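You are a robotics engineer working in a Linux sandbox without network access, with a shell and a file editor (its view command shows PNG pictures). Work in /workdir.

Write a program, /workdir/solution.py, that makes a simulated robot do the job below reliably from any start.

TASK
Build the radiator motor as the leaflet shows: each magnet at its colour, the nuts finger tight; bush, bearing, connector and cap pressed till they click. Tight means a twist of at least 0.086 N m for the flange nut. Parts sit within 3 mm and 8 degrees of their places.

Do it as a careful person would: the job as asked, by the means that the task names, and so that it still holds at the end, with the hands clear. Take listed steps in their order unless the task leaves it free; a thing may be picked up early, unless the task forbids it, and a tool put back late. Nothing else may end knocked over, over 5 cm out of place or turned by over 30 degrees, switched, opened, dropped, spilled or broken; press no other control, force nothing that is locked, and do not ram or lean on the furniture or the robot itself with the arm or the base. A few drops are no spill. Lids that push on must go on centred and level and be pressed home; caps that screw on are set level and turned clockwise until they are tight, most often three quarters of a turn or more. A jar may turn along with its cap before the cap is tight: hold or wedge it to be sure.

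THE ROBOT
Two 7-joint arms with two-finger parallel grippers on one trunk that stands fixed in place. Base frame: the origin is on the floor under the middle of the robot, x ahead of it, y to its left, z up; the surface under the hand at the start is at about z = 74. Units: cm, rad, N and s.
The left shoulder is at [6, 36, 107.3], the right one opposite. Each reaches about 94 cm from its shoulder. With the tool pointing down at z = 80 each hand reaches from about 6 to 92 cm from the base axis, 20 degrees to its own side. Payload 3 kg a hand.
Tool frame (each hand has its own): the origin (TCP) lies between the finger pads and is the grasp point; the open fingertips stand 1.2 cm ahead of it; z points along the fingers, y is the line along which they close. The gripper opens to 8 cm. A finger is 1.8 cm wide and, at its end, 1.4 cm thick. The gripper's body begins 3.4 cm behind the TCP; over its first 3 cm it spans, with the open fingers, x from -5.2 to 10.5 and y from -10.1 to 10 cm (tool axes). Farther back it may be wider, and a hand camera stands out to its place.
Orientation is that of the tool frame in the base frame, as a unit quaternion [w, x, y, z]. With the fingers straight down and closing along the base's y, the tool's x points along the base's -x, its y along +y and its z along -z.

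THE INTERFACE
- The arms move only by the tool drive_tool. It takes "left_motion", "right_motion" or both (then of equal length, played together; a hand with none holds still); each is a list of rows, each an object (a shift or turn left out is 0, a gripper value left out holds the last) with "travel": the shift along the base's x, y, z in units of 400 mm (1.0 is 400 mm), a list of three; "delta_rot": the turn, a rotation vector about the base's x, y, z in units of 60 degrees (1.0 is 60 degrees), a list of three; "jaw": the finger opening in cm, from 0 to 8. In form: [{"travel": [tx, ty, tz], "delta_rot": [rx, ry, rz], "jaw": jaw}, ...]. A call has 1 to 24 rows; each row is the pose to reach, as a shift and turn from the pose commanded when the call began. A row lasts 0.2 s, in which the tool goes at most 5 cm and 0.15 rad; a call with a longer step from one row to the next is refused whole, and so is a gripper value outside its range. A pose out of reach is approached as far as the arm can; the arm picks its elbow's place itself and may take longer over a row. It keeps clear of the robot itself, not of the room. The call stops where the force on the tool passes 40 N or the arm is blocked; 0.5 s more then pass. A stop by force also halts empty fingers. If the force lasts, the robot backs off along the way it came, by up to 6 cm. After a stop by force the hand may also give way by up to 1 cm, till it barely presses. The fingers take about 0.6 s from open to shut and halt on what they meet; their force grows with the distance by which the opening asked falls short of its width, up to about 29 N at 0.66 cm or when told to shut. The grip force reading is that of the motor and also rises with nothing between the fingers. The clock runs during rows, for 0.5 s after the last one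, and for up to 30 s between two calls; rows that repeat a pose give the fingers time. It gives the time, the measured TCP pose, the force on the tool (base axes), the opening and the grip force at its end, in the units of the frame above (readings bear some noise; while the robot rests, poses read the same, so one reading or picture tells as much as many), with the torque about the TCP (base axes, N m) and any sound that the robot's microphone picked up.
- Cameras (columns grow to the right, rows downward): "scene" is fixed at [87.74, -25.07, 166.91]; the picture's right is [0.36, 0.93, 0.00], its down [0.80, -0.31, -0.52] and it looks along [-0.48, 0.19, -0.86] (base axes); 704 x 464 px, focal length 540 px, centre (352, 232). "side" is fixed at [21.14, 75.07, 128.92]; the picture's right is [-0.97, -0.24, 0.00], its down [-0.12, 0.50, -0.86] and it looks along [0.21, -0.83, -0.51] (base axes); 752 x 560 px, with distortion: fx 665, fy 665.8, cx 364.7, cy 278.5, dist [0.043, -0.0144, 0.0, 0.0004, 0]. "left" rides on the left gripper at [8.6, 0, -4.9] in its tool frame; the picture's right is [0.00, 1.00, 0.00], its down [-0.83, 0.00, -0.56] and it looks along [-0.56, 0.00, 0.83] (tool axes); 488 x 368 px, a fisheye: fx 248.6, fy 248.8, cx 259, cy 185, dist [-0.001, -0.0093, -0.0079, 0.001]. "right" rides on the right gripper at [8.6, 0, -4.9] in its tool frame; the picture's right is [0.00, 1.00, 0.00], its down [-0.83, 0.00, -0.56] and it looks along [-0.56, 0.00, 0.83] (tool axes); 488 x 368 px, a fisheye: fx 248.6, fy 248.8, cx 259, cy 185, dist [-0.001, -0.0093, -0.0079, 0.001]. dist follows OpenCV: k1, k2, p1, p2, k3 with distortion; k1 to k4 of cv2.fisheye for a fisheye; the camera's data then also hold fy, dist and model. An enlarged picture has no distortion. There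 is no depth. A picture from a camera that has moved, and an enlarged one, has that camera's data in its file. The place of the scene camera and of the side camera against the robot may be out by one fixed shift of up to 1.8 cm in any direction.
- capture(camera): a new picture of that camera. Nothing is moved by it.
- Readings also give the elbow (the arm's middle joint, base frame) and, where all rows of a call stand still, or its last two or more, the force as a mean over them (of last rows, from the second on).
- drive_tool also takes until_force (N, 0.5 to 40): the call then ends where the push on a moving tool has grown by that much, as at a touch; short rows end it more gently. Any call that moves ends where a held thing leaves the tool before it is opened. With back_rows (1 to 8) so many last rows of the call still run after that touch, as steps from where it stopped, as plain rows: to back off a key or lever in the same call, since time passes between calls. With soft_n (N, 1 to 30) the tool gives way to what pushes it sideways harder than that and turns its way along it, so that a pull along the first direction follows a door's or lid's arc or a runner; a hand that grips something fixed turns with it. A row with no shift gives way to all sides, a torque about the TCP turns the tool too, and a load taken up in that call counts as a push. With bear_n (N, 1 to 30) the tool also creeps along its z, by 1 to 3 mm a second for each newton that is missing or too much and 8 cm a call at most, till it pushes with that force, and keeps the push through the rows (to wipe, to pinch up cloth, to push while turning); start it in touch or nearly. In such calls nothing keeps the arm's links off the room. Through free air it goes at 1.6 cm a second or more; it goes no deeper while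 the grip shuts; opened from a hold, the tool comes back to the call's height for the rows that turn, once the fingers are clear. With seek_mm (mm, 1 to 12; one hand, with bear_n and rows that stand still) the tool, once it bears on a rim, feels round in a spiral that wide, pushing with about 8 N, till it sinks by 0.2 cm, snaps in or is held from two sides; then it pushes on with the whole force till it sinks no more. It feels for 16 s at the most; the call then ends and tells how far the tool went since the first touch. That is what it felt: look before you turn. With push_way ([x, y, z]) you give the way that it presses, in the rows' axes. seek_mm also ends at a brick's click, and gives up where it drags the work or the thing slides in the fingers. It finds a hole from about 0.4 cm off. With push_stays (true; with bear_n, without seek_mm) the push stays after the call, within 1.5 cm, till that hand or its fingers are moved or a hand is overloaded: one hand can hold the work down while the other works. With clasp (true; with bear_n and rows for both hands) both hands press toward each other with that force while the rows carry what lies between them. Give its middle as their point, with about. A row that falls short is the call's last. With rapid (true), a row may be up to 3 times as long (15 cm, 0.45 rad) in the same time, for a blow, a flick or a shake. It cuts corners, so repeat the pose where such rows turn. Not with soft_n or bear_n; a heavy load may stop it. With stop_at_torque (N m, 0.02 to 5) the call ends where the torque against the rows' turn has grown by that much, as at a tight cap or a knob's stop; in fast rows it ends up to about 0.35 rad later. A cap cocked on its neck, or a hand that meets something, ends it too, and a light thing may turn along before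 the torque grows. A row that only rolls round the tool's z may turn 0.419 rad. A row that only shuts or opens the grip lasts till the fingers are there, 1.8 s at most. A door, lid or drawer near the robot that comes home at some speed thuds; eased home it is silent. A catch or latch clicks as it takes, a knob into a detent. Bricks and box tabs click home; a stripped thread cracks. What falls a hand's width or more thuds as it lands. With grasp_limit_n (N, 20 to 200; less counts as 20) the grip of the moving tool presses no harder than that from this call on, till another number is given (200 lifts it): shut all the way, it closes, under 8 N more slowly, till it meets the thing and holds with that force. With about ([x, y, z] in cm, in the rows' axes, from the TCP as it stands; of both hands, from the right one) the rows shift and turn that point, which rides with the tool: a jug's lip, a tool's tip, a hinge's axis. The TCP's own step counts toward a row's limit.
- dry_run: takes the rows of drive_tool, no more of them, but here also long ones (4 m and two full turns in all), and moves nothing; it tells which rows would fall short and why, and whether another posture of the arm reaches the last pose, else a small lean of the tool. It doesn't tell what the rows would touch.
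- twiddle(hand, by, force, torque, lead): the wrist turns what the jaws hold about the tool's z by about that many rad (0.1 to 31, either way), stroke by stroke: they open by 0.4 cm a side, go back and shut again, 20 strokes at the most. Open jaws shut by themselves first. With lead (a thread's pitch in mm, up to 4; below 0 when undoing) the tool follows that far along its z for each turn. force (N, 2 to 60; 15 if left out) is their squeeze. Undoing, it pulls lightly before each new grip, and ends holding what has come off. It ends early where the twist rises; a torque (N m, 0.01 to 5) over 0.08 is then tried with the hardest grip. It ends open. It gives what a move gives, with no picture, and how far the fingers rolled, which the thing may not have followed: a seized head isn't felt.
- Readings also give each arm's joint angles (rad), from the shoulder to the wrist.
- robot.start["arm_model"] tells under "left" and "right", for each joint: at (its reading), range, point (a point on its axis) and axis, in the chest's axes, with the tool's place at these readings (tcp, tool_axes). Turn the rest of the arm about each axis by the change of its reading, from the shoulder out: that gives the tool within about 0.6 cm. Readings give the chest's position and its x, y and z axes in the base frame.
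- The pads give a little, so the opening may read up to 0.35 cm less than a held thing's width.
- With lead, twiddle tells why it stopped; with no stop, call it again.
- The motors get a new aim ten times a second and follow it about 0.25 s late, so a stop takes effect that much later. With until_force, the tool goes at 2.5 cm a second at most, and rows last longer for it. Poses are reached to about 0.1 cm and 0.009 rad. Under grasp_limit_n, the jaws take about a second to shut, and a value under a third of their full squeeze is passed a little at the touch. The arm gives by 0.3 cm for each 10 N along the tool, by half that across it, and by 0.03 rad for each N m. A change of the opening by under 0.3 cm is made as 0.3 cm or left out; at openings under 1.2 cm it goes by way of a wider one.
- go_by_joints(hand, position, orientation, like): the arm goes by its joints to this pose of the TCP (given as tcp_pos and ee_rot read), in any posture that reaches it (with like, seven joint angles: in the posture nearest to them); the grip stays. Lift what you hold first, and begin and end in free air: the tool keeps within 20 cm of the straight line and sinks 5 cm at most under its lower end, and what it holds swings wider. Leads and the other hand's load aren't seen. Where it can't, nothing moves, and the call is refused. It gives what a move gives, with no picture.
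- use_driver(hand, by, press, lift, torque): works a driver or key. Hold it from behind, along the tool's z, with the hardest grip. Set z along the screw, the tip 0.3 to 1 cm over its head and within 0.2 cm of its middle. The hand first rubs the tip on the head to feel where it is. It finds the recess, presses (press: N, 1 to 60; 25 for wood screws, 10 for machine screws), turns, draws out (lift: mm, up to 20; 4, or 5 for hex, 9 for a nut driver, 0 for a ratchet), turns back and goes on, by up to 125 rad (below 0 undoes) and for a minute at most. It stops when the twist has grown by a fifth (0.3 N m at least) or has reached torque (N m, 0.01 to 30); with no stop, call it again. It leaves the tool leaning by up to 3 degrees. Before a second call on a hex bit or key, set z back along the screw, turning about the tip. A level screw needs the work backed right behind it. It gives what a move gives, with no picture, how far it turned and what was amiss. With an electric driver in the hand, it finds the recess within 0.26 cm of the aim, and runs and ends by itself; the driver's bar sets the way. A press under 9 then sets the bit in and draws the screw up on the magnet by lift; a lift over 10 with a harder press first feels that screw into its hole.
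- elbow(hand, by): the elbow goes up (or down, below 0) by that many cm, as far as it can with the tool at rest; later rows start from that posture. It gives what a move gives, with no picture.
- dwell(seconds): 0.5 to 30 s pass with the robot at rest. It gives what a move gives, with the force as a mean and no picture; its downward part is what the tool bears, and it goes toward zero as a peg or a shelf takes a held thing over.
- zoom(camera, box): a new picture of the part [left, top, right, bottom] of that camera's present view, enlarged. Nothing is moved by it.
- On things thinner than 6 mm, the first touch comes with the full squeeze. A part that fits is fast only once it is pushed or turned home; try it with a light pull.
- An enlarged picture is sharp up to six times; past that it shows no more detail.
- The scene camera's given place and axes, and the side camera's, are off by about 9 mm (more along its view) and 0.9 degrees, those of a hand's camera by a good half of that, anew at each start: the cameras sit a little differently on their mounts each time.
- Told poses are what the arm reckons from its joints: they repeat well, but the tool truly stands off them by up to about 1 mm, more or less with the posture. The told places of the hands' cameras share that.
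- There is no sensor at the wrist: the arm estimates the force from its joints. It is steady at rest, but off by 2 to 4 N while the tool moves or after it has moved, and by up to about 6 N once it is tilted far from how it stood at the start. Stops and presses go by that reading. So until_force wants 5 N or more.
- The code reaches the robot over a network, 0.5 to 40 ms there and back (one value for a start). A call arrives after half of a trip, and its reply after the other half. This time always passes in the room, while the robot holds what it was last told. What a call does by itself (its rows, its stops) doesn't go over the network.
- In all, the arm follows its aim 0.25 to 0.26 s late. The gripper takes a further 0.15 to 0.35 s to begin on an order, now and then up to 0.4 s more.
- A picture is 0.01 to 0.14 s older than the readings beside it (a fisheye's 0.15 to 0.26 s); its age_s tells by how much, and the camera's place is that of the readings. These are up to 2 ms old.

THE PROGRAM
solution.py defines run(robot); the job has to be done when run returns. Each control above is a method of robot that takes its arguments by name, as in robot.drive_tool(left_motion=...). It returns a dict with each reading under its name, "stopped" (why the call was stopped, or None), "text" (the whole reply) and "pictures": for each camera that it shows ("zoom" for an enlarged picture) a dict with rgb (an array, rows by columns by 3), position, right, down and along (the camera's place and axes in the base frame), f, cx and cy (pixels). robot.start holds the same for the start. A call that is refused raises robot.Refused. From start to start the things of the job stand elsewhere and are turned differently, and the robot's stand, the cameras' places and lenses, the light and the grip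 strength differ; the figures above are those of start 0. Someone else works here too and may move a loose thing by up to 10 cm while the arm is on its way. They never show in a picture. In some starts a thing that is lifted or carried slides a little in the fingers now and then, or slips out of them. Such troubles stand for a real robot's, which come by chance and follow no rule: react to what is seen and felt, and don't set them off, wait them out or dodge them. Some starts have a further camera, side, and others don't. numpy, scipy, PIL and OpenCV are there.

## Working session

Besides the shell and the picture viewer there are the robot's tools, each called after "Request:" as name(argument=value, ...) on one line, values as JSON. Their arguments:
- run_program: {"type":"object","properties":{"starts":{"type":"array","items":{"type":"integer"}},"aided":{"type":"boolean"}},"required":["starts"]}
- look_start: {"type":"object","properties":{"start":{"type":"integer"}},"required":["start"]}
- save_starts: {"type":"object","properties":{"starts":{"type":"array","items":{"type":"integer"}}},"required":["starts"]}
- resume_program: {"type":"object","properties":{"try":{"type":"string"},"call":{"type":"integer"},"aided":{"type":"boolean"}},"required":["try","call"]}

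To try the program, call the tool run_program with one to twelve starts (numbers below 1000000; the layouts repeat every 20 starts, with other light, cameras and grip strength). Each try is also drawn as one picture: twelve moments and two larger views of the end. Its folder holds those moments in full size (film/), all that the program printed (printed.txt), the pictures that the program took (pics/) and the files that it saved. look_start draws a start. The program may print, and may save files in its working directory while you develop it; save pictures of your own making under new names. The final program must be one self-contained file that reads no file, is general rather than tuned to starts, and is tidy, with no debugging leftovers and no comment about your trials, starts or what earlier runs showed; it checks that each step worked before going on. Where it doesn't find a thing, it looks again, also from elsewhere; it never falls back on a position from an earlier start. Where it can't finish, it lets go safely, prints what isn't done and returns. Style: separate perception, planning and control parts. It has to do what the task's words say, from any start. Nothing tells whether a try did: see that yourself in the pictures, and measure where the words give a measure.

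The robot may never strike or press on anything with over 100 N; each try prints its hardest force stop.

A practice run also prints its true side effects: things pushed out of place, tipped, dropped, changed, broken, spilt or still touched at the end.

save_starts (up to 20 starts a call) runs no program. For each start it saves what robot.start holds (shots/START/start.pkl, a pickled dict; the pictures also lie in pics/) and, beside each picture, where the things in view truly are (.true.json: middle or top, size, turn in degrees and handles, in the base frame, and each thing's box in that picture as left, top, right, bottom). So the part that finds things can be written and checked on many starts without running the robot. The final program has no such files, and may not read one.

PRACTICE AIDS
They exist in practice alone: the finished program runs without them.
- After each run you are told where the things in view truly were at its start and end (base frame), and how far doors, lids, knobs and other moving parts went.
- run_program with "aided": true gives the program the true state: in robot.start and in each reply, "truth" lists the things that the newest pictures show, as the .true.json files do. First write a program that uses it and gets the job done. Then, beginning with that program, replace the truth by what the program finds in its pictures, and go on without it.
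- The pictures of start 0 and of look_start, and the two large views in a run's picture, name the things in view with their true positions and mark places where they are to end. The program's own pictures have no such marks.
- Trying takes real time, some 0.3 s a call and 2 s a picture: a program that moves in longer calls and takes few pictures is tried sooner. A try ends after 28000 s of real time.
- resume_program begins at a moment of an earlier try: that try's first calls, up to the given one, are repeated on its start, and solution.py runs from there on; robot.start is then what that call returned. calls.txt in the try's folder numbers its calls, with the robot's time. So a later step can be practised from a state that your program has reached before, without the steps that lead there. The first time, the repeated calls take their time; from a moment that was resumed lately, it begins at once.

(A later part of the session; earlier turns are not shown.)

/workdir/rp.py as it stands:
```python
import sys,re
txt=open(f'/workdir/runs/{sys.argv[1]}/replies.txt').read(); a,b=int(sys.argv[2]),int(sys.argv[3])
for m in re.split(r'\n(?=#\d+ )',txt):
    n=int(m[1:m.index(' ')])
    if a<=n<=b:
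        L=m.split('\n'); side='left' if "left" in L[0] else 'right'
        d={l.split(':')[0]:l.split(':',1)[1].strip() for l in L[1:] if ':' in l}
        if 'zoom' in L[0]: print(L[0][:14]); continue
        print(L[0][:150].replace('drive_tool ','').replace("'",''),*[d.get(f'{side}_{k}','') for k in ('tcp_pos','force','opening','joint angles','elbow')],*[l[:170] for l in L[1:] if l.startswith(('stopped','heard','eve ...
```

```bash
cd /workdir && grep -E "cpu" runs/021_*/notes.txt; grep -E "^\[(1[2-9][0-9]) " runs/021_start76/notes.txt | cut -c1-210 | awk '/no way/{c++; if(c>5) next} {print}' | grep -v "patch" | head -50; python3 rp.py 021_start76 180 196 | cut -c1-250
```

```text
runs/021_start76/notes.txt:[196 v55] cpu 82 t 310.5 MB 415
runs/021_start84/notes.txt:[895 v179] cpu 197 t 1901.9 MB 409
runs/021_start85/notes.txt:[919 v182] cpu 199 t 1834.9 MB 365
runs/021_start87/notes.txt:[857 v194] cpu 173 t 1630.3 MB 371
runs/021_start95/notes.txt:[900 v181] cpu 194 t 1901.7 MB 395
runs/021_start98/notes.txt:[843 v174] cpu 193 t 1831.3 MB 382
[125 v46] at grasp [-0.07  0.05 -0.02] [-1.7  0.1 -0.3] [74.96 -0.    0.  ]
[127 v46] shut 1.84 32.3 [-1.   0.6 -0.2]
[132 v47] held [-0.06  0.08  0.02] [ 0.23 -0.34  0.  ] 0.72
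[133 v48] motor [-0.05  0.04 -0.01  0.02 -0.04 -0.05] 0.66
[137 v48] down 0 [ 0.01 -0.04  0.21] [ 0.  -1.9 -0.7] 1.84
[138 v48] press 12 [ 0.03 -0.02  0.19] [-3.7 -3.5 10.1] 0
[139 v48] press 21 [ 0.02  0.04 -0.15] [-4.9 -5.6 18.9] 0
[140 v48] press 28 [ 0.02  0.04 -0.15] [-7.7 -7.4 28.2] 0
[149 v48] pushed [ 0.1  -0.01  0.07] [-7.2 -8.3 28.8] 1
[154 v49] motor [-0.07  0.06  0.02  0.04  0.06  0.06] 0.67
[154 v49] CHECK bush [ 0.06 -0.05  0.13 -0.78 -2.84  0.19] 0.64
[154 v49] >> Fitted: bush.
[159 v50] found red magnet [30.9  5.4 75.3] t92 0.87;
[160 v51] top red magnet [ 31.28   6.79  75.7   49.11 -85.33  62.73] 92
[162 v51] stand up -7.91 2.88 [-17.47  39.98   2.34] [35.2   3.96 78.3 ] [-90.  -0.   0.]
[165 v52] two red magnet [ 31.29   6.77  75.66  49.25 -84.97  62.45] [-0.04 -0.    0.02 -0.03  0.17 -0.4 ] 0.91
[168 v52] at grasp [ 0.01  0.02 -0.06] [ 2.7 -0.9 -0.4] [-17.64  40.39   2.15]
[170 v52] shut 2.86 31.2 [ 2.8 -1.1 -0.3]
[174 v52] put down [ 0.04 -0.04  0.04] [1.8 1.6 1. ]
[180 v53] found red magnet [35.2  1.6 75.6] t89 0.88;
[181 v54] top red magnet [ 36.6    1.55  76.04   0.45 -89.32  -0.86] 89
[181 v54] no way left [36.9  -0.85 89.03] [32.5   1.57 79.74] [ -0.25 -28.     0.  ] [ 1.03  0.34 -0.12  2.08 -0.08  1.21 -0.19]
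[183 v54] stand up -0.09 5.47 [ -0.25 -24.     0.  ] [34.52  0.66 77.64] [-150.   56.    0.]
[185 v54] swung left [10.2, 26.69, 138.31] [ 1.91  0.1  -1.03  2.68 -0.78  0.23  1.54] [ 0.03  0.01 -0.03  0.    0.02 -0.01 -0.01] [0.1 0. ]
[188 v55] two red magnet [ 36.65   1.53  76.05  -0.26 -89.84  -0.13] [ 0.02 -0.01 -0.05  0.   -0.52  0.92] 0.92
[191 v55] at grasp [ 0.01  0.03 -0.  ] [-0.9  0.9  1.2] [  0.17 -24.52  -1.01]
[193 v55] shut 5.37 31.1 [-1.1  0.9  1.5]
[193 v55] no way left [34.33  1.62 76.61] [34.52  0.66 79.14] [-150.   56.    0.] [ 1.82  0.65 -0.88  2.6  -0.7  -0.17  1.81]
[193 v55] >> The red magnet has to be taken again: there is no free way for the left hand.
[193 v55] no way left [34.33  1.62 76.61] [34.54  0.64 79.14] [-150.   56.    0.] [ 1.82  0.65 -0.88  2.6  -0.7  -0.17  1.81]
[193 v55] no way left [34.33  1.62 76.61] [34.41  1.03 79.14] [-180.   56.    0.] [ 1.82  0.65 -0.88  2.6  -0.7  -0.17  1.81]
[193 v55] no way left [34.33  1.62 76.61] [34.51  1.43 79.14] [-210.   56.    0.] [ 1.82  0.65 -0.88  2.6  -0.7  -0.17  1.81]
[194 v55] put down [ 0.  0. -0.] [-1.   0.8  1.5]
[196 v55] >> The red magnet has to be taken again: there is no free way for the left hand.
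[196 v55] >> The red magnet has to be taken again: there is no free way for the left hand.
[196 v55] searching red magnet 10
[196 v55] searching red magnet 10
[196 v55] searching red magnet 10
[196 v55] searching red magnet 10
[196 v55] >> Stopped, as no red magnet was found. Not fitted: 2 x red magnet, 2 x blue magnet, 1 x armature, 1 x plate, 4 x brush, 1 x spacer, 1 x bearing, 1 x shield, 4 x nut, 1 x cap, 1 x connector.
[196 v55] >> The hand could not be taken all the way back: there is no free way for the left hand.
[196 v55] cpu 82 t 310.5 MB 415
#180 zoom {'ca
#181 zoom {'ca
#182 dry_run {left_motion: (1, [-2.63, 2.41, -12.4], None)}      every row is in reach
#183 dry_run {left_motion: (3, [-2.38, 1.51, -11.39], None)}      every row is in reach
#184 {left_motion: (13, [-3.71, 2.22, -1.85], 6.272770860022373)} [33.02, 1.32, 87.06] [-0.5, -0.1, 1.0] 6.29 [1.164, 0.058, -0.298, 2.665, -0.929, 0.276, 1.649] [12.09, 28.11, 138.39]
#185 go_by_joints {hand: left, position: [33.005429940632546, 1.2451858209725593, 87.05250773967806], orientation: [0.17041242014449678, 0.048 [33.03, 1.34, 87.03] [1.1, 0.3, -0.5] 6.29 [1.909, 0.098, -1.026, 2.684, -0.778, 0.225, 1.541] [10.2, 26.69
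#186 {left_motion: (3, [-0.36, 0.11, -0.15], 6.272770860022373)} [32.68, 1.36, 86.89] [0.4, 0.2, 0.0] 6.29 [1.995, 0.113, -1.087, 2.667, -0.956, 0.278, 1.827] [9.61, 26.18, 138.31]
#187 {left_motion: (5, [-0.01, 0.09, -7.19], None)} [32.64, 1.44, 79.66] [-0.9, 0.4, 2.7] 6.29 [1.906, 0.501, -0.949, 2.648, -0.742, -0.045, 1.803] [6.01, 15.49, 132.7]
#188 zoom {'ca
#189 {left_motion: (4, [0.81, 0.06, -1.73], 6.272770860022373)} [33.4, 1.52, 78.0] [0.6, 1.0, 0.9] 6.29 [1.847, 0.579, -0.908, 2.627, -0.726, -0.127, 1.81] [6.39, 13.5, 131.0]
#190 {left_motion: (7, [0.7, -0.05, -1.51], None), until_force: 8} [34.16, 1.42, 76.51] [-2.6, 0.4, 2.7] 6.29 [1.799, 0.641, -0.866, 2.594, -0.712, -0.166, 1.812] [6.89, 12.01, 129.39]
#191 {left_motion: (1, [-0.06, 0.05, -0.02], None)} [34.09, 1.5, 76.49] [-0.9, 0.9, 1.2] 6.29 [1.817, 0.651, -0.88, 2.599, -0.705, -0.175, 1.817] [6.49, 11.8, 129.2]
#192 {left_motion: (2, [0.0, 0.0, 0.0], 4.272770860022373), grasp_limit_n: 20} [34.12, 1.53, 76.48] [-1.0, 0.9, 1.4] 5.41 [1.817, 0.651, -0.88, 2.599, -0.705, -0.173, 1.817] [6.49, 11.8, 129.2]
#193 {left_motion: (2, [0.0, 0.0, 0.0], 4.272770860022373), grasp_limit_n: 200} [34.12, 1.53, 76.48] [-1.1, 0.9, 1.5] 5.37 [1.817, 0.651, -0.878, 2.599, -0.705, -0.173, 1.815] [6.49, 11.81, 129.29]
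#194 {left_motion: (1, [0.0, 0.0, 0.0], None), until_force: 7} [34.12, 1.53, 76.48] [-1.0, 0.8, 1.5] 5.37 [1.817, 0.651, -0.878, 2.599, -0.705, -0.173, 1.815] [6.49, 11.81, 129.29]
#195 {left_motion: (2, [0.0, 0.0, 0.0], 6.272770860022373)} [34.11, 1.53, 76.48] [-0.9, 0.9, 1.4] 6.29 [1.817, 0.651, -0.878, 2.599, -0.705, -0.173, 1.815] [6.5, 11.8, 129.21]
#196 {left_motion: (4, [-1.46, 0.05, 3.18], None)} [32.64, 1.53, 79.64] [-0.9, 1.2, 1.2] 6.29 [1.948, 0.522, -0.956, 2.683, -0.531, -0.091, 1.642] [4.9, 14.99, 132.3]
```

```bash
cd /workdir && grep -E "found|puzzle|searching|gone|>>" runs/021_start87/notes.txt | grep -E "nut|puzzle|searching|gone" | cut -c1-260 | head -70
```

```text
[48 v16] puzzle [ 28.93 -20.47  74.98] 0.8
[51 v19] found armature [51.  -8.1 78.5] t0 0.48; connector [26.4 -9.9 74.7] t100 0.86; cap [ 45.7 -20.4  75.5] t0 0.73; nut [34.1 -8.1 75.4] t0 0.75; nut [ 30.9 -14.2  75.4] t0 0.60; spacer [ 42.4 -12.5  75.3] t0 0.61; brush [26.9 -4.8 74.6] t0 0.48; brush [ 
[63 v25] puzzle [ 28.92 -20.6   74.98] 0.8
[63 v25] found nut [ 40.2 -37.1  74.5] t0 0.71;
[75 v30] puzzle [78.53 30.4  74.98] 0.9
[114 v39] puzzle [27.39 21.37 74.98] 2.0
[161 v49] puzzle [31.2  45.8  74.98] 1.3
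[185 v53] puzzle [41.55 36.54 74.98] 1.1
[460 v109] puzzle [ 28.9  -20.48  74.98] 0.8
[596 v136] found nut [34.1 -8.1 75.4] t0 0.70;
[631 v140] >> Fitted: nut.
[635 v142] found nut [ 31.  -14.2  75.4] t0 0.58;
[676 v146] >> Fitted: nut.
[682 v148] found nut [ 40.3 -37.1  74.5] t0 0.72;
[719 v152] >> Fitted: nut.
[719 v152] searching nut 5
[745 v159] puzzle [74.89 34.53 74.98] 1.2
[745 v159] searching nut 5
[772 v167] searching nut 5
[794 v173] puzzle [79.33 29.96 74.98] 2.5
[794 v173] searching nut 5
[831 v185] puzzle [53.68  5.37 74.98] 2.4
[856 v194] puzzle [66.02 48.73 74.98] 6.0
[856 v194] >> Stopped, as no nut was found. Not fitted: 1 x nut, 1 x cap, 1 x connector.
```

View /workdir/runs/021_start87/film.png

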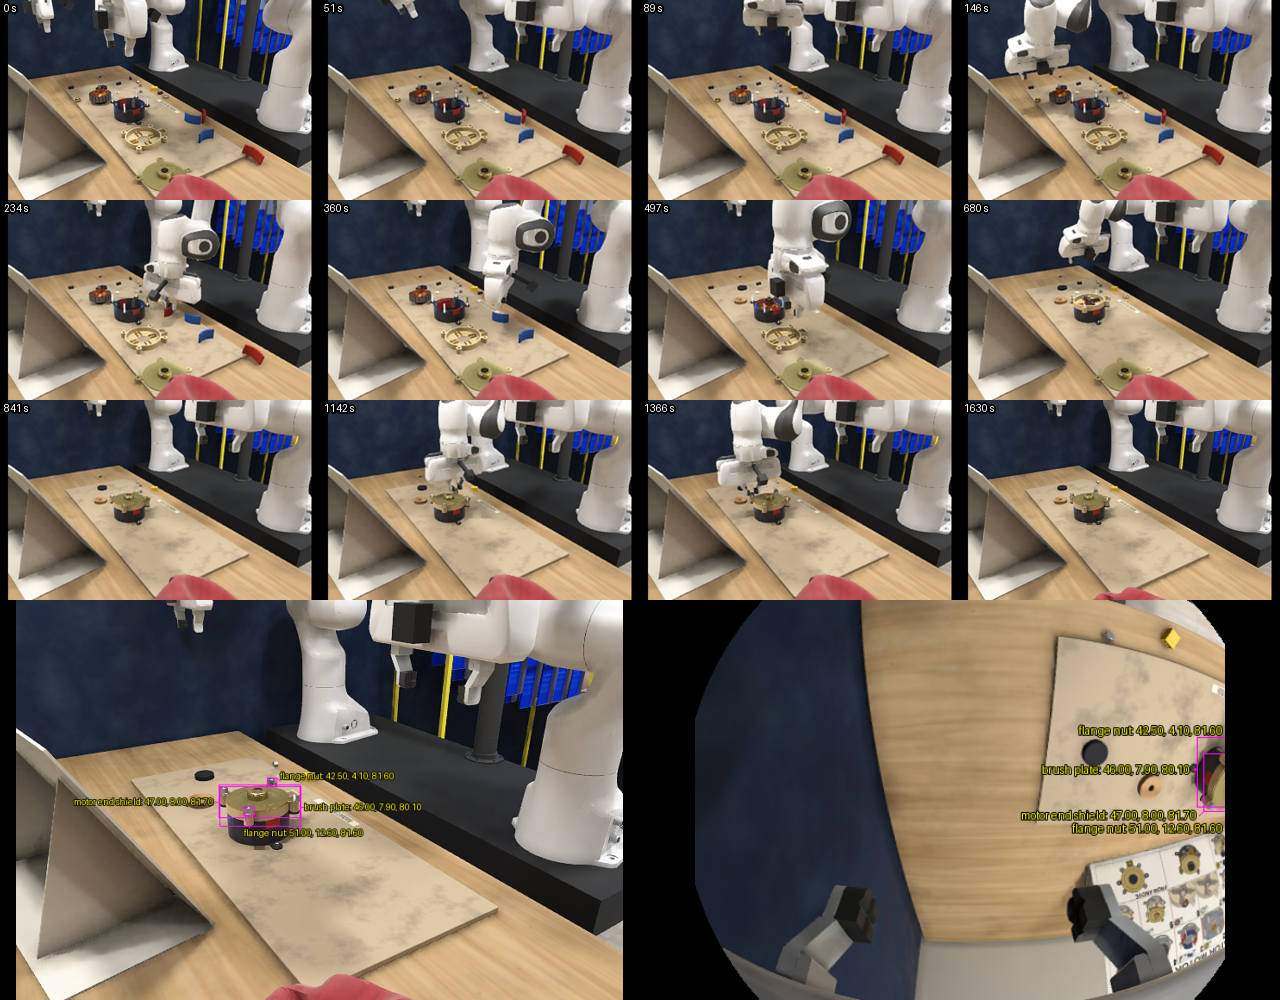

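```bash
cd /workdir && wc -l src/*.py && cat src/f_plan.py
```

```text
   273 src/a_geometry.py
   139 src/b_shapes.py
   234 src/c_fit.py
    72 src/d_know.py
   376 src/e_find.py
   556 src/f_plan.py
   169 src/g_arm.py
   681 src/h_job.py
  2500 total


# =============================================================================
# Planning: tool attitudes, reach, clearance and paths
# =============================================================================

DOWN = np.diag([-1.0, 1.0, -1.0])
SHOULDERS = {sign: vec(6, 36 * sign, 107.3) for sign in (1, -1)}
NEAREST, ROOMY, FARTHEST = 22.5, 27.0, 70.5  # the wrist's least, easy and greatest distance from the shoulder
CRUISE = 12  # the TCP's least height over the mat while it crosses the bench
WIDE_OPEN = 8.0


def attitude(yaw, lean=0.0, roll=0.0):
    """The tool pointing down, turned by yaw; a positive lean lifts the camera's side."""
    return turn(yaw * Z) @ turn(lean * Y) @ turn(roll * X) @ DOWN


def easy_yaw(position, sign):
    """The yaw at which the last joint of the left (sign 1) or right (-1) arm is at mid range."""
    return heading(position - SHOULDERS[sign]) - sign * 45 * DEG


def wrist_angles(T, sign):
    """Yaw, lean and roll of a tool pose, with the yaw unwound as the last joint has it."""
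    R, middle = T[:3, :3] @ DOWN, easy_yaw(T[:3, 3], sign)
    return vec(middle + wrap(heading(R[:, 0]) - middle), np.arctan2(-R[2, 0], np.hypot(*R[:2, 0])),
               np.arctan2(R[2, 1], R[2, 2]))


def strain(tool, sign):
    """How far towards its end stop the last joint is turned, from 0 to about 1."""
    return abs(wrist_angles(tool, sign)[0] - easy_yaw(tool[:3, 3], sign)) / (160 * DEG)


def wrist(tool, sign):
    """The wrist's pose when the elbow is up."""
    up, behind = -tool[:3, 2], apply(tool, -20.7 * Z)
    left = unit(np.cross(up, behind - SHOULDERS[sign]))
    ahead = np.cross(left, up)
    return pose(behind - 8.8 * ahead, np.stack([ahead, left, up], 1))


def stretch(tool, sign):
    """The wrist's distance from the shoulder."""
    return np.linalg.norm(wrist(tool, sign)[:3, 3] - SHOULDERS[sign])


def in_reach(tool, sign, least=NEAREST):
    return least <= stretch(tool, sign) <= FARTHEST and strain(tool, sign) < 0.93 and tool[2, 2] < -0.3


def unfolded(tool, sign, least=NEAREST - 0.5):
    """The tool pose, pushed out level as far as the wrist is too near the shoulder."""
    span = wrist(tool, sign)[:3, 3] - SHOULDERS[sign]
    missing = np.sqrt(max(least ** 2 - span[2] ** 2, 0)) - np.hypot(*span[:2])
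    return shifted(tool, max(missing, 0) * bearing(heading(span)))


def straight_line(start, target, sign, step, turn_step=0.13, ease=False):
    a, b = wrist_angles(start, sign), wrist_angles(target, sign)
    shift = (target - start)[:3, 3]
    count = int(np.ceil(max(np.linalg.norm(shift) / step, np.linalg.norm(b - a) / turn_step, 1)))
    shares = list(np.arange(1, count + 1) / count)
    if ease and np.linalg.norm(shift) / count > 1:
        shares = [0.4 / count] + shares[:-1] + [1 - 0.35 / count, 1]
    return [pose(start[:3, 3] + s * shift, attitude(*(a + s * (b - a)))) for s in shares]


def path(waypoints, sign, step=4.3):
    """The poses, one to a row, that lead through the waypoints in straight legs bent round the shoulder."""
    poses = [waypoints[0]]
    for start, target in zip(waypoints, waypoints[1:]):
        if not np.allclose(start, target, atol=1e-3):
            least = np.clip(min(stretch(start, sign), stretch(target, sign)) - 0.2, NEAREST - 0.5, ROOMY)
            for T in straight_line(start, target, sign, step, ease=True):
                poses += straight_line(poses[-1], unfolded(T, sign, least), sign, 4.8, 0.14)
    return poses[1:]


class Space:
    """Obstacles, and the room that they leave to one arm's hand."""

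    def __init__(self, bodies, sign):
        self.bodies = [(shape, inverse(T), apply(T, shape.points), apply(T, shape.middle)) for shape, T in bodies]
        self.sign = sign

    def gap(self, shape, T, limit):
        """The distance between the obstacles and a shape at T, if less than limit."""
        points, centre = apply(T, shape.points), apply(T, shape.middle)
        for other, back, corners, middle in self.bodies:
            if np.linalg.norm(middle - centre) > other.radius + shape.radius + limit:
                continue
            near = points[np.linalg.norm(points - middle, axis=1) < other.radius + limit]
            if len(near):
                limit = min(limit, other.distance(apply(back, near)).min())
            near = corners[np.linalg.norm(corners - centre, axis=1) < shape.radius + limit]
            if len(near):
                limit = min(limit, shape.distance(apply(inverse(T), near)).min())
        return limit

    def distance(self, point):
        return min(shape.distance(apply(back, point)[None])[0] for shape, back, _, _ in self.bodies)

    def room(self, tool, opening, limit=0.6):
        """The least of the gaps at the fingers and, less a margin, at the hand's body and the wrist."""
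        limit = self.gap(WRIST[self.sign], wrist(tool, self.sign), limit + 1) - 1
        limit = self.gap(HAND, tool, limit + 0.4) - 0.4
        return self.gap(fingers(opening), tool, limit)

    def hides(self, points, eye):
        return np.any([shape.hides(apply(back, points), apply(back, eye)) for shape, back, _, _ in self.bodies], axis=0)


def route(start, target, opening, space, floor):
    """Three lists of poses clear of the obstacles: up, across at height floor or more, and down to the target."""
    def clear(waypoints):
        """Whether the hand has room all the way, once it is out of a tight place at the start."""
        had, last = space.room(waypoints[0], opening), space.room(waypoints[-1], opening)
        for T in path(waypoints, space.sign, 3):
            room = space.room(T, opening)
            if room < min(had, max(last, 0.07), 0.5) - 0.05:
                return False
            had = max(had, room)
        return True

    def ramp(T, z):
        """From T straight up to height z, on the way slanting outwards if there is room to unfold the arm."""
        top = shifted(T, max(z - T[2, 3], 0) * Z)
        slant = [shifted(T, min((top - T)[2, 3], 3) * Z), unfolded(top, space.sign, ROOMY)]
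        if stretch(top, space.sign) < ROOMY - 0.5 and clear(slant):
            return [unfolded(slant[0], space.sign), slant[1]]
        return [unfolded(top, space.sign)]

    for height, pull in ((0, 0), (0, 8), (6, 8), (12, 12), (20, 14)):
        z = max(floor + height, min(start[2, 3], target[2, 3]))
        up, down = ramp(start, z), ramp(target, z)[::-1]
        across = [up.pop(), down.pop(0)]
        if pull:
            across[1:1] = [shifted(T, -pull * X * (T[0, 3] > 45)) for T in across]
        if clear(across):
            return (path([start] + up + across[:1], space.sign), across[:1] + path(across, space.sign),
                    path(across[-1:] + down + [target], space.sign))
    return None


class Linkage:
    """An arm's joints. They follow the tool by the least motion, so the elbow drifts and has to be swung back."""

    ELBOW_BULK = 15.5
    RESERVE = vec(0.07, 0.07, 0.07, -0.01, 0.07, 0.03, 0.07)  # kept from the joints' stops
    # The third joint rolls the upper arm. The further it is turned, the harder the elbow's way is to foresee.
    MOST_ROLL, ROLLS = 1.1, (0, 0.35, -0.35, 0.7, -0.7, 1.0, -1.0)

    def __init__(self, model, chest, sign):
        self.joints = list(zip(np.array(model["point"]), unit(np.array(model["axis"])), model["at"]))
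        self.low, self.high = np.transpose(model["range"])
        self.chest, self.tool, self.sign = chest, pose(model["tcp"], np.transpose(model["tool_axes"])), sign

    def frames(self, angles):
        """The tool's pose, a point on each joint's axis, and these axes."""
        T, points, axes = self.chest, [], []
        for (point, axis, zero), angle in zip(self.joints, angles):
            points.append(apply(T, point))
            axes.append(T[:3, :3] @ axis)
            R = turn((angle - zero) * axis)
            T = T @ pose(point - R @ point, R)
        return T @ self.tool, np.array(points), np.array(axes)

    def solve(self, angles, tool, roll=None):
        """The posture in which the tool arrives at a pose close by, with the upper arm at that roll if given."""
        free = np.ones(7)
        if roll is not None:
            angles, free[2] = angles + (roll - angles[2]) * vec(-1, 0, 1, 0, 0, 0, 0), 0
        for _ in range(40):
            T, points, axes = self.frames(angles)
            error = np.r_[(tool - T)[:3, 3] / 20, turn_of(tool[:3, :3] @ T[:3, :3].T)]
            if np.abs(error).max() < 0.004:
                return angles
            rates = np.vstack([np.cross(axes, T[:3, 3] - points).T / 20, axes.T]) * free
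            step = rates.T @ np.linalg.solve(rates @ rates.T + 1e-5 * np.eye(6), error)
            angles = angles + step * min(1, 0.12 / np.abs(step).max())
            free *= (self.low < angles) & (angles < self.high)
            angles = np.clip(angles, self.low, self.high)
        return None

    def leeway(self, angles, space):
        """How far the joints (times 20 cm) are from their limits, and elbow and wrist from the obstacles."""
        tool, points, _ = self.frames(angles)
        up = -tool[:3, 2]
        left = unit(np.cross(up, points[6] - points[4]))
        stops = np.minimum(angles - self.low, self.high - angles) - self.RESERVE
        wrist_pose = pose(points[4], np.stack([np.cross(left, up), left, up], 1))
        return np.r_[20 * stops, 20 * (self.MOST_ROLL - abs(angles[2])), space.distance(points[3]) - self.ELBOW_BULK,
                     space.gap(WRIST[self.sign], wrist_pose, 1)]

    def track(self, angles, poses, space, had, slack=0.4):
        """The postures from this one on along the poses, while no leeway gets tight and less than it has been."""
        postures = []
        for tool in [*poses, None]:
            leeway = None if angles is None else self.leeway(angles, space)
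            if leeway is None or (leeway < np.minimum(had, 0.6) - slack).any():
                break
            postures.append(angles)
            angles, had = None if tool is None else self.solve(angles, tool), np.maximum(had, leeway)
        return postures

    def swings(self, angles, roll):
        """Postures that take the upper arm to a roll while the tool stays near its place; None if there are none."""
        tool, postures = self.frames(angles)[0], [angles]
        for value in np.linspace(angles[2], roll, int(abs(roll - angles[2]) / 0.75) + 2)[1:]:
            posture = self.solve(postures[-1], tool, value)
            if posture is None or np.linalg.norm((self.frames((postures[-1] + posture) / 2)[0] - tool)[:3, 3]) > 1.5:
                return None
            postures.append(posture)
        return postures[1:]

    def stages(self, angles, across, down, space):
        """The leg across as (postures to take first, poses) pairs that keep the whole arm clear.

        Returned with the posture at the end of the leg down, or None if swings of the elbow are not enough.
        """
        stages = []
        for _ in range(5):
            options, had = [], self.leeway(angles, space)
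            for roll in (None, *self.ROLLS):
                swings = [] if roll is None else self.swings(angles, roll)
                postures = swings is not None and self.track([angles, *swings][-1], across[1:] + down, space, had)
                if postures:
                    complete, drift = len(postures) == len(across + down), max(abs(postures[-1][2]) - 0.4, 0)
                    merit = 50 * complete + 2 * len(postures) - 10 * drift - 1.5 * len(swings)
                    options.append((merit, swings, complete, postures))
                    if complete and drift < 0.15:
                        break
            _, swings, complete, postures = ranked(options)[0]
            last = len(across) - 1 if complete else min(len(postures) - 3, len(across) - 1)
            stages.append((swings, across[:last + 1]))
            if complete:
                return stages, postures[-1]
            if last < 1:
                break
            angles, across = postures[last], across[last:]
        return None

    def leap(self, angles, across, down, space):
        """Like stages, but in one move of the joints, on which the wrist may flip."""
        start, tool = across[0], across[-1]
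        swivel = -self.sign * heading(tool[:3, 3] - SHOULDERS[self.sign])
        twist = self.sign * (wrist_angles(tool, self.sign)[0] - easy_yaw(tool[:3, 3], self.sign)) - 45 * DEG
        least = np.minimum(self.leeway(angles, space), 0.6) - 0.4
        for roll, (aside, bend) in itertools.product(self.ROLLS[:5], ((0, 0.8), (0, -0.4), (1.3, 0.6), (-1.3, 0.6))):
            posture = self.solve(vec(swivel, 0.3, 0, 2.3, aside, bend, twist - aside), tool, roll)
            postures = self.track(posture, down, space, 1)
            if len(postures) > len(down):
                for share in np.linspace(0.05, 0.95, 13):
                    between = angles + share * (posture - angles)
                    T = self.frames(between)[0]
                    stray = (T - start - share * (tool - start))[:3, 3]
                    if (stray[2] < -2 or np.linalg.norm(stray) > 16 or (self.leeway(between, space) < least).any()
                            or space.room(T, WIDE_OPEN, 3) < 3):
                        break
                else:
                    return [([posture], [tool])], postures[-1]
        return None


def viewpoint(point, distance, yaw, lean, dip=0.0):
    """The tool pose whose camera sees the point from that distance, dip above the picture's middle."""
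    R = attitude(yaw, lean)
    sight = R @ turn(-(CAMERA_LEAN - dip) * Y) @ Z
    return pose(point - distance * sight - R @ MOUNT[:3, 3], R)


def lookouts(point, distance, yaw, space, floor):
    """Tool poses from which the camera looks down on a point; those nearest to the wish, with a free view, first."""
    options = [(-abs(turned) / 60 - abs(lean - 28) / 20 - extra / 5, viewpoint(point, distance + extra, yaw + turned * DEG, lean * DEG, 3 * DEG))
               for turned in range(-150, 181, 30) for lean in (28, 16, 4, -8, 42) for extra in (0, 4, 10)]
    marks, hidden = point + vec((0, 0, 1), (1.5, 0, 1), (-1.5, 0, 1), (0, 1.5, 1), (0, -1.5, 1)), []
    for _, tool in ranked(options):
        if tool[2, 3] >= floor and in_reach(tool, space.sign, ROOMY) and space.room(tool, WIDE_OPEN) >= 0.6:
            if not space.hides(marks, apply(tool, MOUNT[:3, 3])).any():
                yield tool
            elif len(hidden) < 25:
                hidden.append(tool)
            else:
                break
    yield from hidden


# =============================================================================
# Planning: seats and grips
# =============================================================================

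class Grip:
    """A way to hold a part: the tool's pose in the part's frame and the width between the pads."""

    def __init__(self, tool, width):
        self.tool, self.width = tool, width
        self.opened, self.shut = max(width + 0.8, 1.4), max(width - 1.2, 0)


def grips_from_above(height, width, angles, centre=(0, 0)):
    """Grips along the part's axis with the fingertips at that height above its base."""
    return [Grip(pose((*centre, height + TIP), attitude(a)), width) for a in angles]


ROUND = np.arange(24) * 15 * DEG
HALVES = vec(0, np.pi)
GRIPS = {
    "bush": grips_from_above(0.57, 2.0, ROUND),
    "magnet": grips_from_above(2.25, 0.6, HALVES + np.pi / 2, (-0.04, 0)),
    "armature": grips_from_above(4.25, 2.8, ROUND),
    "plate": [grip for a in (0, np.pi / 2, -np.pi / 2)
              for grip in grips_from_above(0.95, 0.43, HALVES + a + np.pi / 2, 4.83 * bearing(a)[:2])],
    "brush": grips_from_above(0.6, 0.88, HALVES),
    "spacer": grips_from_above(0.17, 1.7, ROUND),
    "bearing": grips_from_above(0.2, 2.6, ROUND),
    "shield": grips_from_above(0.5, 3.22, ROUND),
    "nut": grips_from_above(0.27, 1.21, np.arange(6) * 60 * DEG),
    "cap": grips_from_above(0.2, 4.0, ROUND),
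    "connector": grips_from_above(1.5, 1.97, HALVES),
}
SYMMETRY = {"plate": [0], "shield": [0], "magnet": [0], "brush": HALVES, "connector": HALVES}

# Heights over its seat at which a part first meets the motor, from which it is safely in, and at which it is let go.
Way = collections.namedtuple("Way", "entry engaged release", defaults=[0.0])
WAYS = {
    "bush": Way(0.5, 0.36), "magnet": Way(3.25, 1.6, 1.15), "armature": Way(2.7, 1.1), "plate": Way(2.75, 0.4),
    "brush": Way(1.05, 0.25), "spacer": Way(1.57, 0.5), "bearing": Way(0.97, 0.6), "shield": Way(1.3, 0.3),
    "nut": Way(0.91, 0.74), "cap": Way(0.8, 0.66), "connector": Way(0.9, 0.68),
}
SNAP_FITS = ("bush", "bearing", "cap", "connector")
SOFT = ("cap",)
FLANGES = {"nut": 0.15}  # how much higher the fingertips have to stay so as not to close on a flange


def leaflet_steps(red_marks):
    """The leaflet's steps in their order: a part's name and the seats, in the housing's frame, that it fills."""
    pockets = {a: spin(a) @ pose((MAGNET_CENTRE, 0, LEDGE)) for a in QUARTERS}
    return [("bush", [pose(FLOOR * Z)]),
            ("red magnet", [seat for a, seat in pockets.items() if a in red_marks]),
            ("blue magnet", [seat for a, seat in pockets.items() if a not in red_marks]),
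            ("armature", [pose(FLOOR * Z)]),
            ("plate", [pose(RIM * Z)]),
            ("brush", [spin(a) @ pose((BRUSH_CENTRE, 0, 4.68)) for a in QUARTERS]),
            ("spacer", [pose(5.8 * Z)]),
            ("bearing", [pose(6.42 * Z)]),
            ("shield", [pose(5.98 * Z)]),
            ("nut", [pose(stud + 6.25 * Z) for stud in STUDS]),
            ("cap", [pose(6.8 * Z)]),
            ("connector", [pose((SOCKET, 0, 4.7))])]


def pinches(thing):
    """Other ways to hold a part, in its frame: the closing axis, the width and the points that the pads may touch."""
    low, high = thing.shape.points.min(0), thing.shape.points.max(0)
    steps = np.linspace(0.1, 0.9, 7)
    if thing.kind in ("brush", "connector"):
        for k, axis in enumerate((X, Y, Z)):
            shares = np.array([np.insert(pair, k, 0.5) for pair in itertools.product(steps, steps)])
            yield axis, (high - low)[k], low + shares * (high - low)
    elif thing.kind in ("bush", "spacer", "bearing", "nut", "cap"):
        across, grips = np.cross(Z, thing.pose[2, :3]), GRIPS[thing.kind]
        line = np.linspace(0.05, 0.95, 9)[:, None] * high[2] * Z
        if thing.tilt > 60 * DEG and np.linalg.norm(across) > 0.5:
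            yield unit(across), 2 * high[0], line
        else:
            for grip in grips[:len(grips) // 2]:
                yield grip.tool[:3, 1], 2 * high[0] if thing.tilt > 60 * DEG else grip.width, line
    else:
        for grip in GRIPS[thing.kind][::2]:
            tips = apply(grip.tool, TIP * Z)
            yield grip.tool[:3, 1], grip.width, tips + np.linspace(-0.1, min(high[2] - tips[2], 1.1), 9)[:, None] * Z
    if thing.kind == "magnet" and thing.tilt > 45 * DEG:
        # From end to end with the fingers level, though it may lie rocked; the lower end is the harder to reach.
        up = unit(thing.pose[2, :3] * (1, 1, 0))
        line = -0.62 * X - abs(high[1] * up[1]) * up + np.linspace(0.3, 2.58, 17)[:, None] * Z
        yield np.cross(Z, up), 2 * high[1] * abs(up[0]), line
        for a in (0, 0.2, -0.2, 0.4, -0.4):
            patch = [r * bearing(a + d) for r in (4.25, 4.45, 4.65) for d in 0.22 * (steps - 0.5)]
            yield Z, 2.88, patch + vec(-MAGNET_CENTRE, 0, 1.44)


class Planner:
    """Chooses grips and places for one arm, with the bench as it stands but for one thing."""

    def __init__(self, bench, thing, sign):
        self.bench, self.thing, self.sign = bench, thing, sign
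        self.space, self.ground = Space(bench.bodies(thing), sign), Space(bench.ground(), sign)

    def merit(self, tool, opening):
        """How good a pose is for the hand to come down to and work at; None if it cannot."""
        approach = [tool @ pose(-back * Z) for back in (0, 1.2, 3.5)]
        if not all(in_reach(T, self.sign) for T in approach[::2]) or self.ground.room(tool, opening, 0.1) < 0.07:
            return None
        room = 0.6
        for T in approach:
            room = self.space.room(T, opening, room)
            if room < 0.03:
                return None
        folded = max(ROOMY - stretch(approach[-1], self.sign), 0) / (ROOMY - NEAREST)
        return room - 0.3 * strain(tool, self.sign) ** 2 - 0.4 * folded ** 2

    def fits(self, tool, opening):
        """Whether the hand is clear of everything else at a pose, if only just."""
        return min(self.ground.room(tool, opening), self.space.room(tool, opening)) > 0

    def seatings(self, seats, grip):
        """(merit, pose in the housing's frame, seat's index) for the ways in which the part may take a seat."""
        kind = self.thing.kind
        lift = pose(WAYS[kind].release * Z)
        poses = [(seat @ spin(a), k) for k, seat in enumerate(seats) for a in SYMMETRY.get(kind, ROUND)]
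        return ranked((self.merit(self.bench.housing @ T @ lift @ grip.tool, grip.width + 0.5), T, k) for T, k in poses)

    def direct_grips(self, seats):
        """(merit, grip) for the grips that both take the part as it lies and bring it to a seat."""
        options, seatings = [], None
        for grip in GRIPS[self.thing.kind]:
            tool = self.thing.pose @ grip.tool
            merit = self.merit(tool, grip.opened)
            if merit is not None:
                if seatings is None or self.thing.kind in ("plate", "shield", "magnet"):
                    seatings = self.seatings(seats, grip)
                if seatings:
                    options.append((merit + 0.5 * seatings[0][0] - abs(tool[2, 1]), grip))
        return ranked(options)

    def tipping_grips(self):
        """(merit, grip, lean and TCP height at letting go) for standing the part up, or at least moving it."""
        thing = self.thing
        floor = apply(thing.pose, thing.shape.points)[:, 2].min()
        floor = min(self.bench.level(thing.middle), floor + 0.1) + FLANGES.get(thing.kind, 0)
        rises = (0, 0.3, MAT_HEIGHT) if -4 < self.bench.mat_depth(thing.middle) < 1 else (0, 0.3)
        options = [(2.0, grip, 0.0, grip.tool[2, 3] + 0.05) for grip in GRIPS[thing.kind]]
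        for (axis, width, touch), side in itertools.product(pinches(thing), (1, -1)):
            closing, touch = side * thing.pose[:3, :3] @ axis, apply(thing.pose, touch)
            if abs(closing[2]) > 0.37:
                continue
            level = attitude(heading(closing) - np.pi / 2)
            leans = release_leans(width)
            for lean in vec(-32, -28, -24, -16, -8, 0, 8, 16, 24, 32, 40, 48) * DEG:
                R = turn(lean * closing) @ turn_between(level[:, 1], closing) @ level
                for tool, cover in pad_places(R, touch, floor + least_height(R, width), rises):
                    merit, *release = self.release(inverse(tool) @ thing.pose, leans)
                    if merit is not None and in_reach(tool, self.sign):
                        options.append((merit + 3 * min(cover, 0.6) - 0.3 * lean ** 2,
                                        Grip(inverse(thing.pose) @ tool, width), *release))
        itself, checked = Space([(thing.shape, pose())], self.sign), []
        for merit, grip, *release in ranked(options):
            if sum(np.allclose(grip.tool[:3, :3], other[1].tool[:3, :3]) for other in checked) > 1:
                continue
            room = self.merit(thing.pose @ grip.tool, grip.opened)
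            if room is not None and itself.gap(fingers(grip.opened), grip.tool, 0.1) > 0.03:
                checked.append((merit + room, grip, *release))
                if len(checked) == 40:
                    break
        return ranked(checked)

    def release(self, inside, leans):
        """(merit, lean, TCP height) for letting go of the part so that it comes to rest as upright as can be."""
        options = []
        for lean, R, lowest in leans:
            tilt = np.arccos(np.clip(R[2] @ inside[:3, 2], -1, 1))
            if self.thing.kind in REVERSIBLE:
                tilt = min(tilt, np.pi - tilt)
            quarters = round(tilt / (np.pi / 2))
            left = abs(tilt - quarters * np.pi / 2) / (13 * DEG if self.thing.kind == "magnet" else 24 * DEG)
            if left < 1:
                resting = depth_below(R @ inside[:3, :3], self.thing.shape.points) - R[2] @ inside[:3, 3] + 0.05
                drop = max(lowest - resting, 0)
                options.append((-10 * quarters - left ** 2 - (drop / 0.5) ** 2 - 0.3 * lean ** 2, lean, resting + drop))
        return (ranked(options) or [(None,)])[0]

    def shoves(self):
        """(merit, first and last tool pose) for pushing the part to where it lies more freely."""
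        thing, bench, options = self.thing, self.bench, []
        points, itself = apply(thing.pose, thing.shape.points), Space([(thing.shape, thing.pose)], self.sign)
        depth = bench.mat_depth(points)
        for way in map(bearing, ROUND):
            moved = points + 3 * way
            into_edge = points[:, 2].min() < bench.housing[2, 3] - 0.2 and bench.mat_depth(moved).max() > depth.max() + 0.2
            if into_edge or bench.local(moved)[:, 0].min() < TABLE_FRONT + 1.5:
                continue
            gaps = [self.space.gap(thing.shape, shifted(thing.pose, far * way), 3) for far in (0, 1, 3)]
            gain = gaps[2] + min(np.abs(bench.mat_depth(moved)).min(), 2)
            contact = thing.middle + ((points - thing.middle) @ way).min() * way
            for lean, yaw in itertools.product(vec(0, 20, -20, 40) * DEG, heading(way) + HALVES):
                R = attitude(yaw, lean)
                level = bench.level(contact - way * vec(0, 1, 2.5)[:, None]).max()
                tips = vec(*(contact - 1.5 * way)[:2], level + depth_below(R, fingers(0).points - TIP * Z) + 0.2)
                first = pose(tips - TIP * R[:, 2], R)
                last = shifted(first, 3.6 * way)
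                merits = self.merit(first, 0), self.merit(last, 0)
                if None not in merits and min(gaps[1:]) > gaps[0] - 0.1 and itself.room(first, 0) > 0.1:
                    options.append((gain + min(merits) - lean ** 2, first, last))
        return ranked(options)

    def free_spots(self):
        """Places on the mat on this arm's side, roomiest first."""
        housing = self.bench.housing
        post = Shape([ring(0, 0.3, 0.1, 4)], spacing=0.5)
        spots = [apply(housing, (x, self.sign * y, 0)) for x in np.arange(-12, 5, 2.0) for y in np.arange(4, 32, 2.0)]
        wanted = max(6.5, self.thing.shape.radius + 2)
        return ranked((self.space.gap(post, pose(spot), wanted) - 0.03 * flat_distance(spot, self.thing.middle), spot)
                      for spot in spots if flat_distance(spot, SHOULDERS[self.sign]) > 33)

    def prospect(self, T, seats):
        """Whether the part, once let go at pose T, can be brought to a seat or stood up from there."""
        axis = np.abs(T[2, :3]).argmax()
        R = turn_between(T[:3, axis] * np.sign(T[2, axis]), Z) @ T[:3, :3]
        place = vec(*T[:2, 3], self.bench.housing[2, 3] + depth_below(R, self.thing.shape.points))
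        then = copy.copy(self)
        then.thing = Thing(self.thing.name, pose(place, R)).righted()
        return bool(then.direct_grips(seats)) if axis == 2 else any(option[0] > -5 for option in then.tipping_grips())

    def set_downs(self, grip, lean, height):
        """Tool poses at which to let go of the part on the mat, good ones first."""
        middle = apply(inverse(grip.tool), self.thing.shape.middle)
        for _, spot in self.free_spots()[:40:3]:
            options = []
            for yaw in ROUND[::2]:
                R = attitude(yaw, lean)
                tool = pose(spot - (R @ middle) * (1, 1, 0) + height * Z, R)
                merit = self.merit(tool, grip.opened + 0.6)
                if merit is not None and self.space.gap(self.thing.shape, tool @ inverse(grip.tool), 1) >= 1:
                    options.append((merit, tool))
            yield from (tool for _, tool in ranked(options)[:4])


def unlike(options, thing, tools):
    """The options (merit, grip, ...) whose grips come near none of these tool poses."""
    def near(offset):
        return np.linalg.norm(offset[:3, 3]) < 1 and np.linalg.norm(turn_of(offset[:3, :3])) < 14 * DEG

    return [option for option in options if not any(near(inverse(tool) @ thing.pose @ option[1].tool) for tool in tools)]


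def least_height(R, width):
    """How high over the ground the TCP has to stay, in attitude R with the fingers open round that width."""
    return max(depth_below(R, fingers(width + 0.8).points) + 0.13, depth_below(R, HAND.points) + 0.55)


def release_leans(width):
    return [(lean, attitude(0, lean), least_height(attitude(0, lean), width)) for lean in np.arange(-40, 61, 4) * DEG]


def pad_places(R, touch, lowest, rises):
    """Tool poses of attitude R, a rise over height lowest, with the share of the touch points that the pads cover."""
    for offset, rise in itertools.product((-0.6, -0.3, 0, 0.3, 0.6), rises):
        tcp = touch.mean(0) + offset * R[:, 0] - 0.3 * R[:, 2]
        tool = pose(tcp + R[:, 2] * (max(lowest - tcp[2], 0) + rise) / R[2, 2], R)
        on_pad = apply(inverse(tool), touch)
        inset = np.min([0.9 - np.abs(on_pad[:, 0]), TIP - on_pad[:, 2], on_pad[:, 2] + 0.55], axis=0)
        cover = np.clip(inset / 0.3, 0, 1).mean()
        if cover > 0.06 and inset.max() > 0.16:
            yield tool, cover
```

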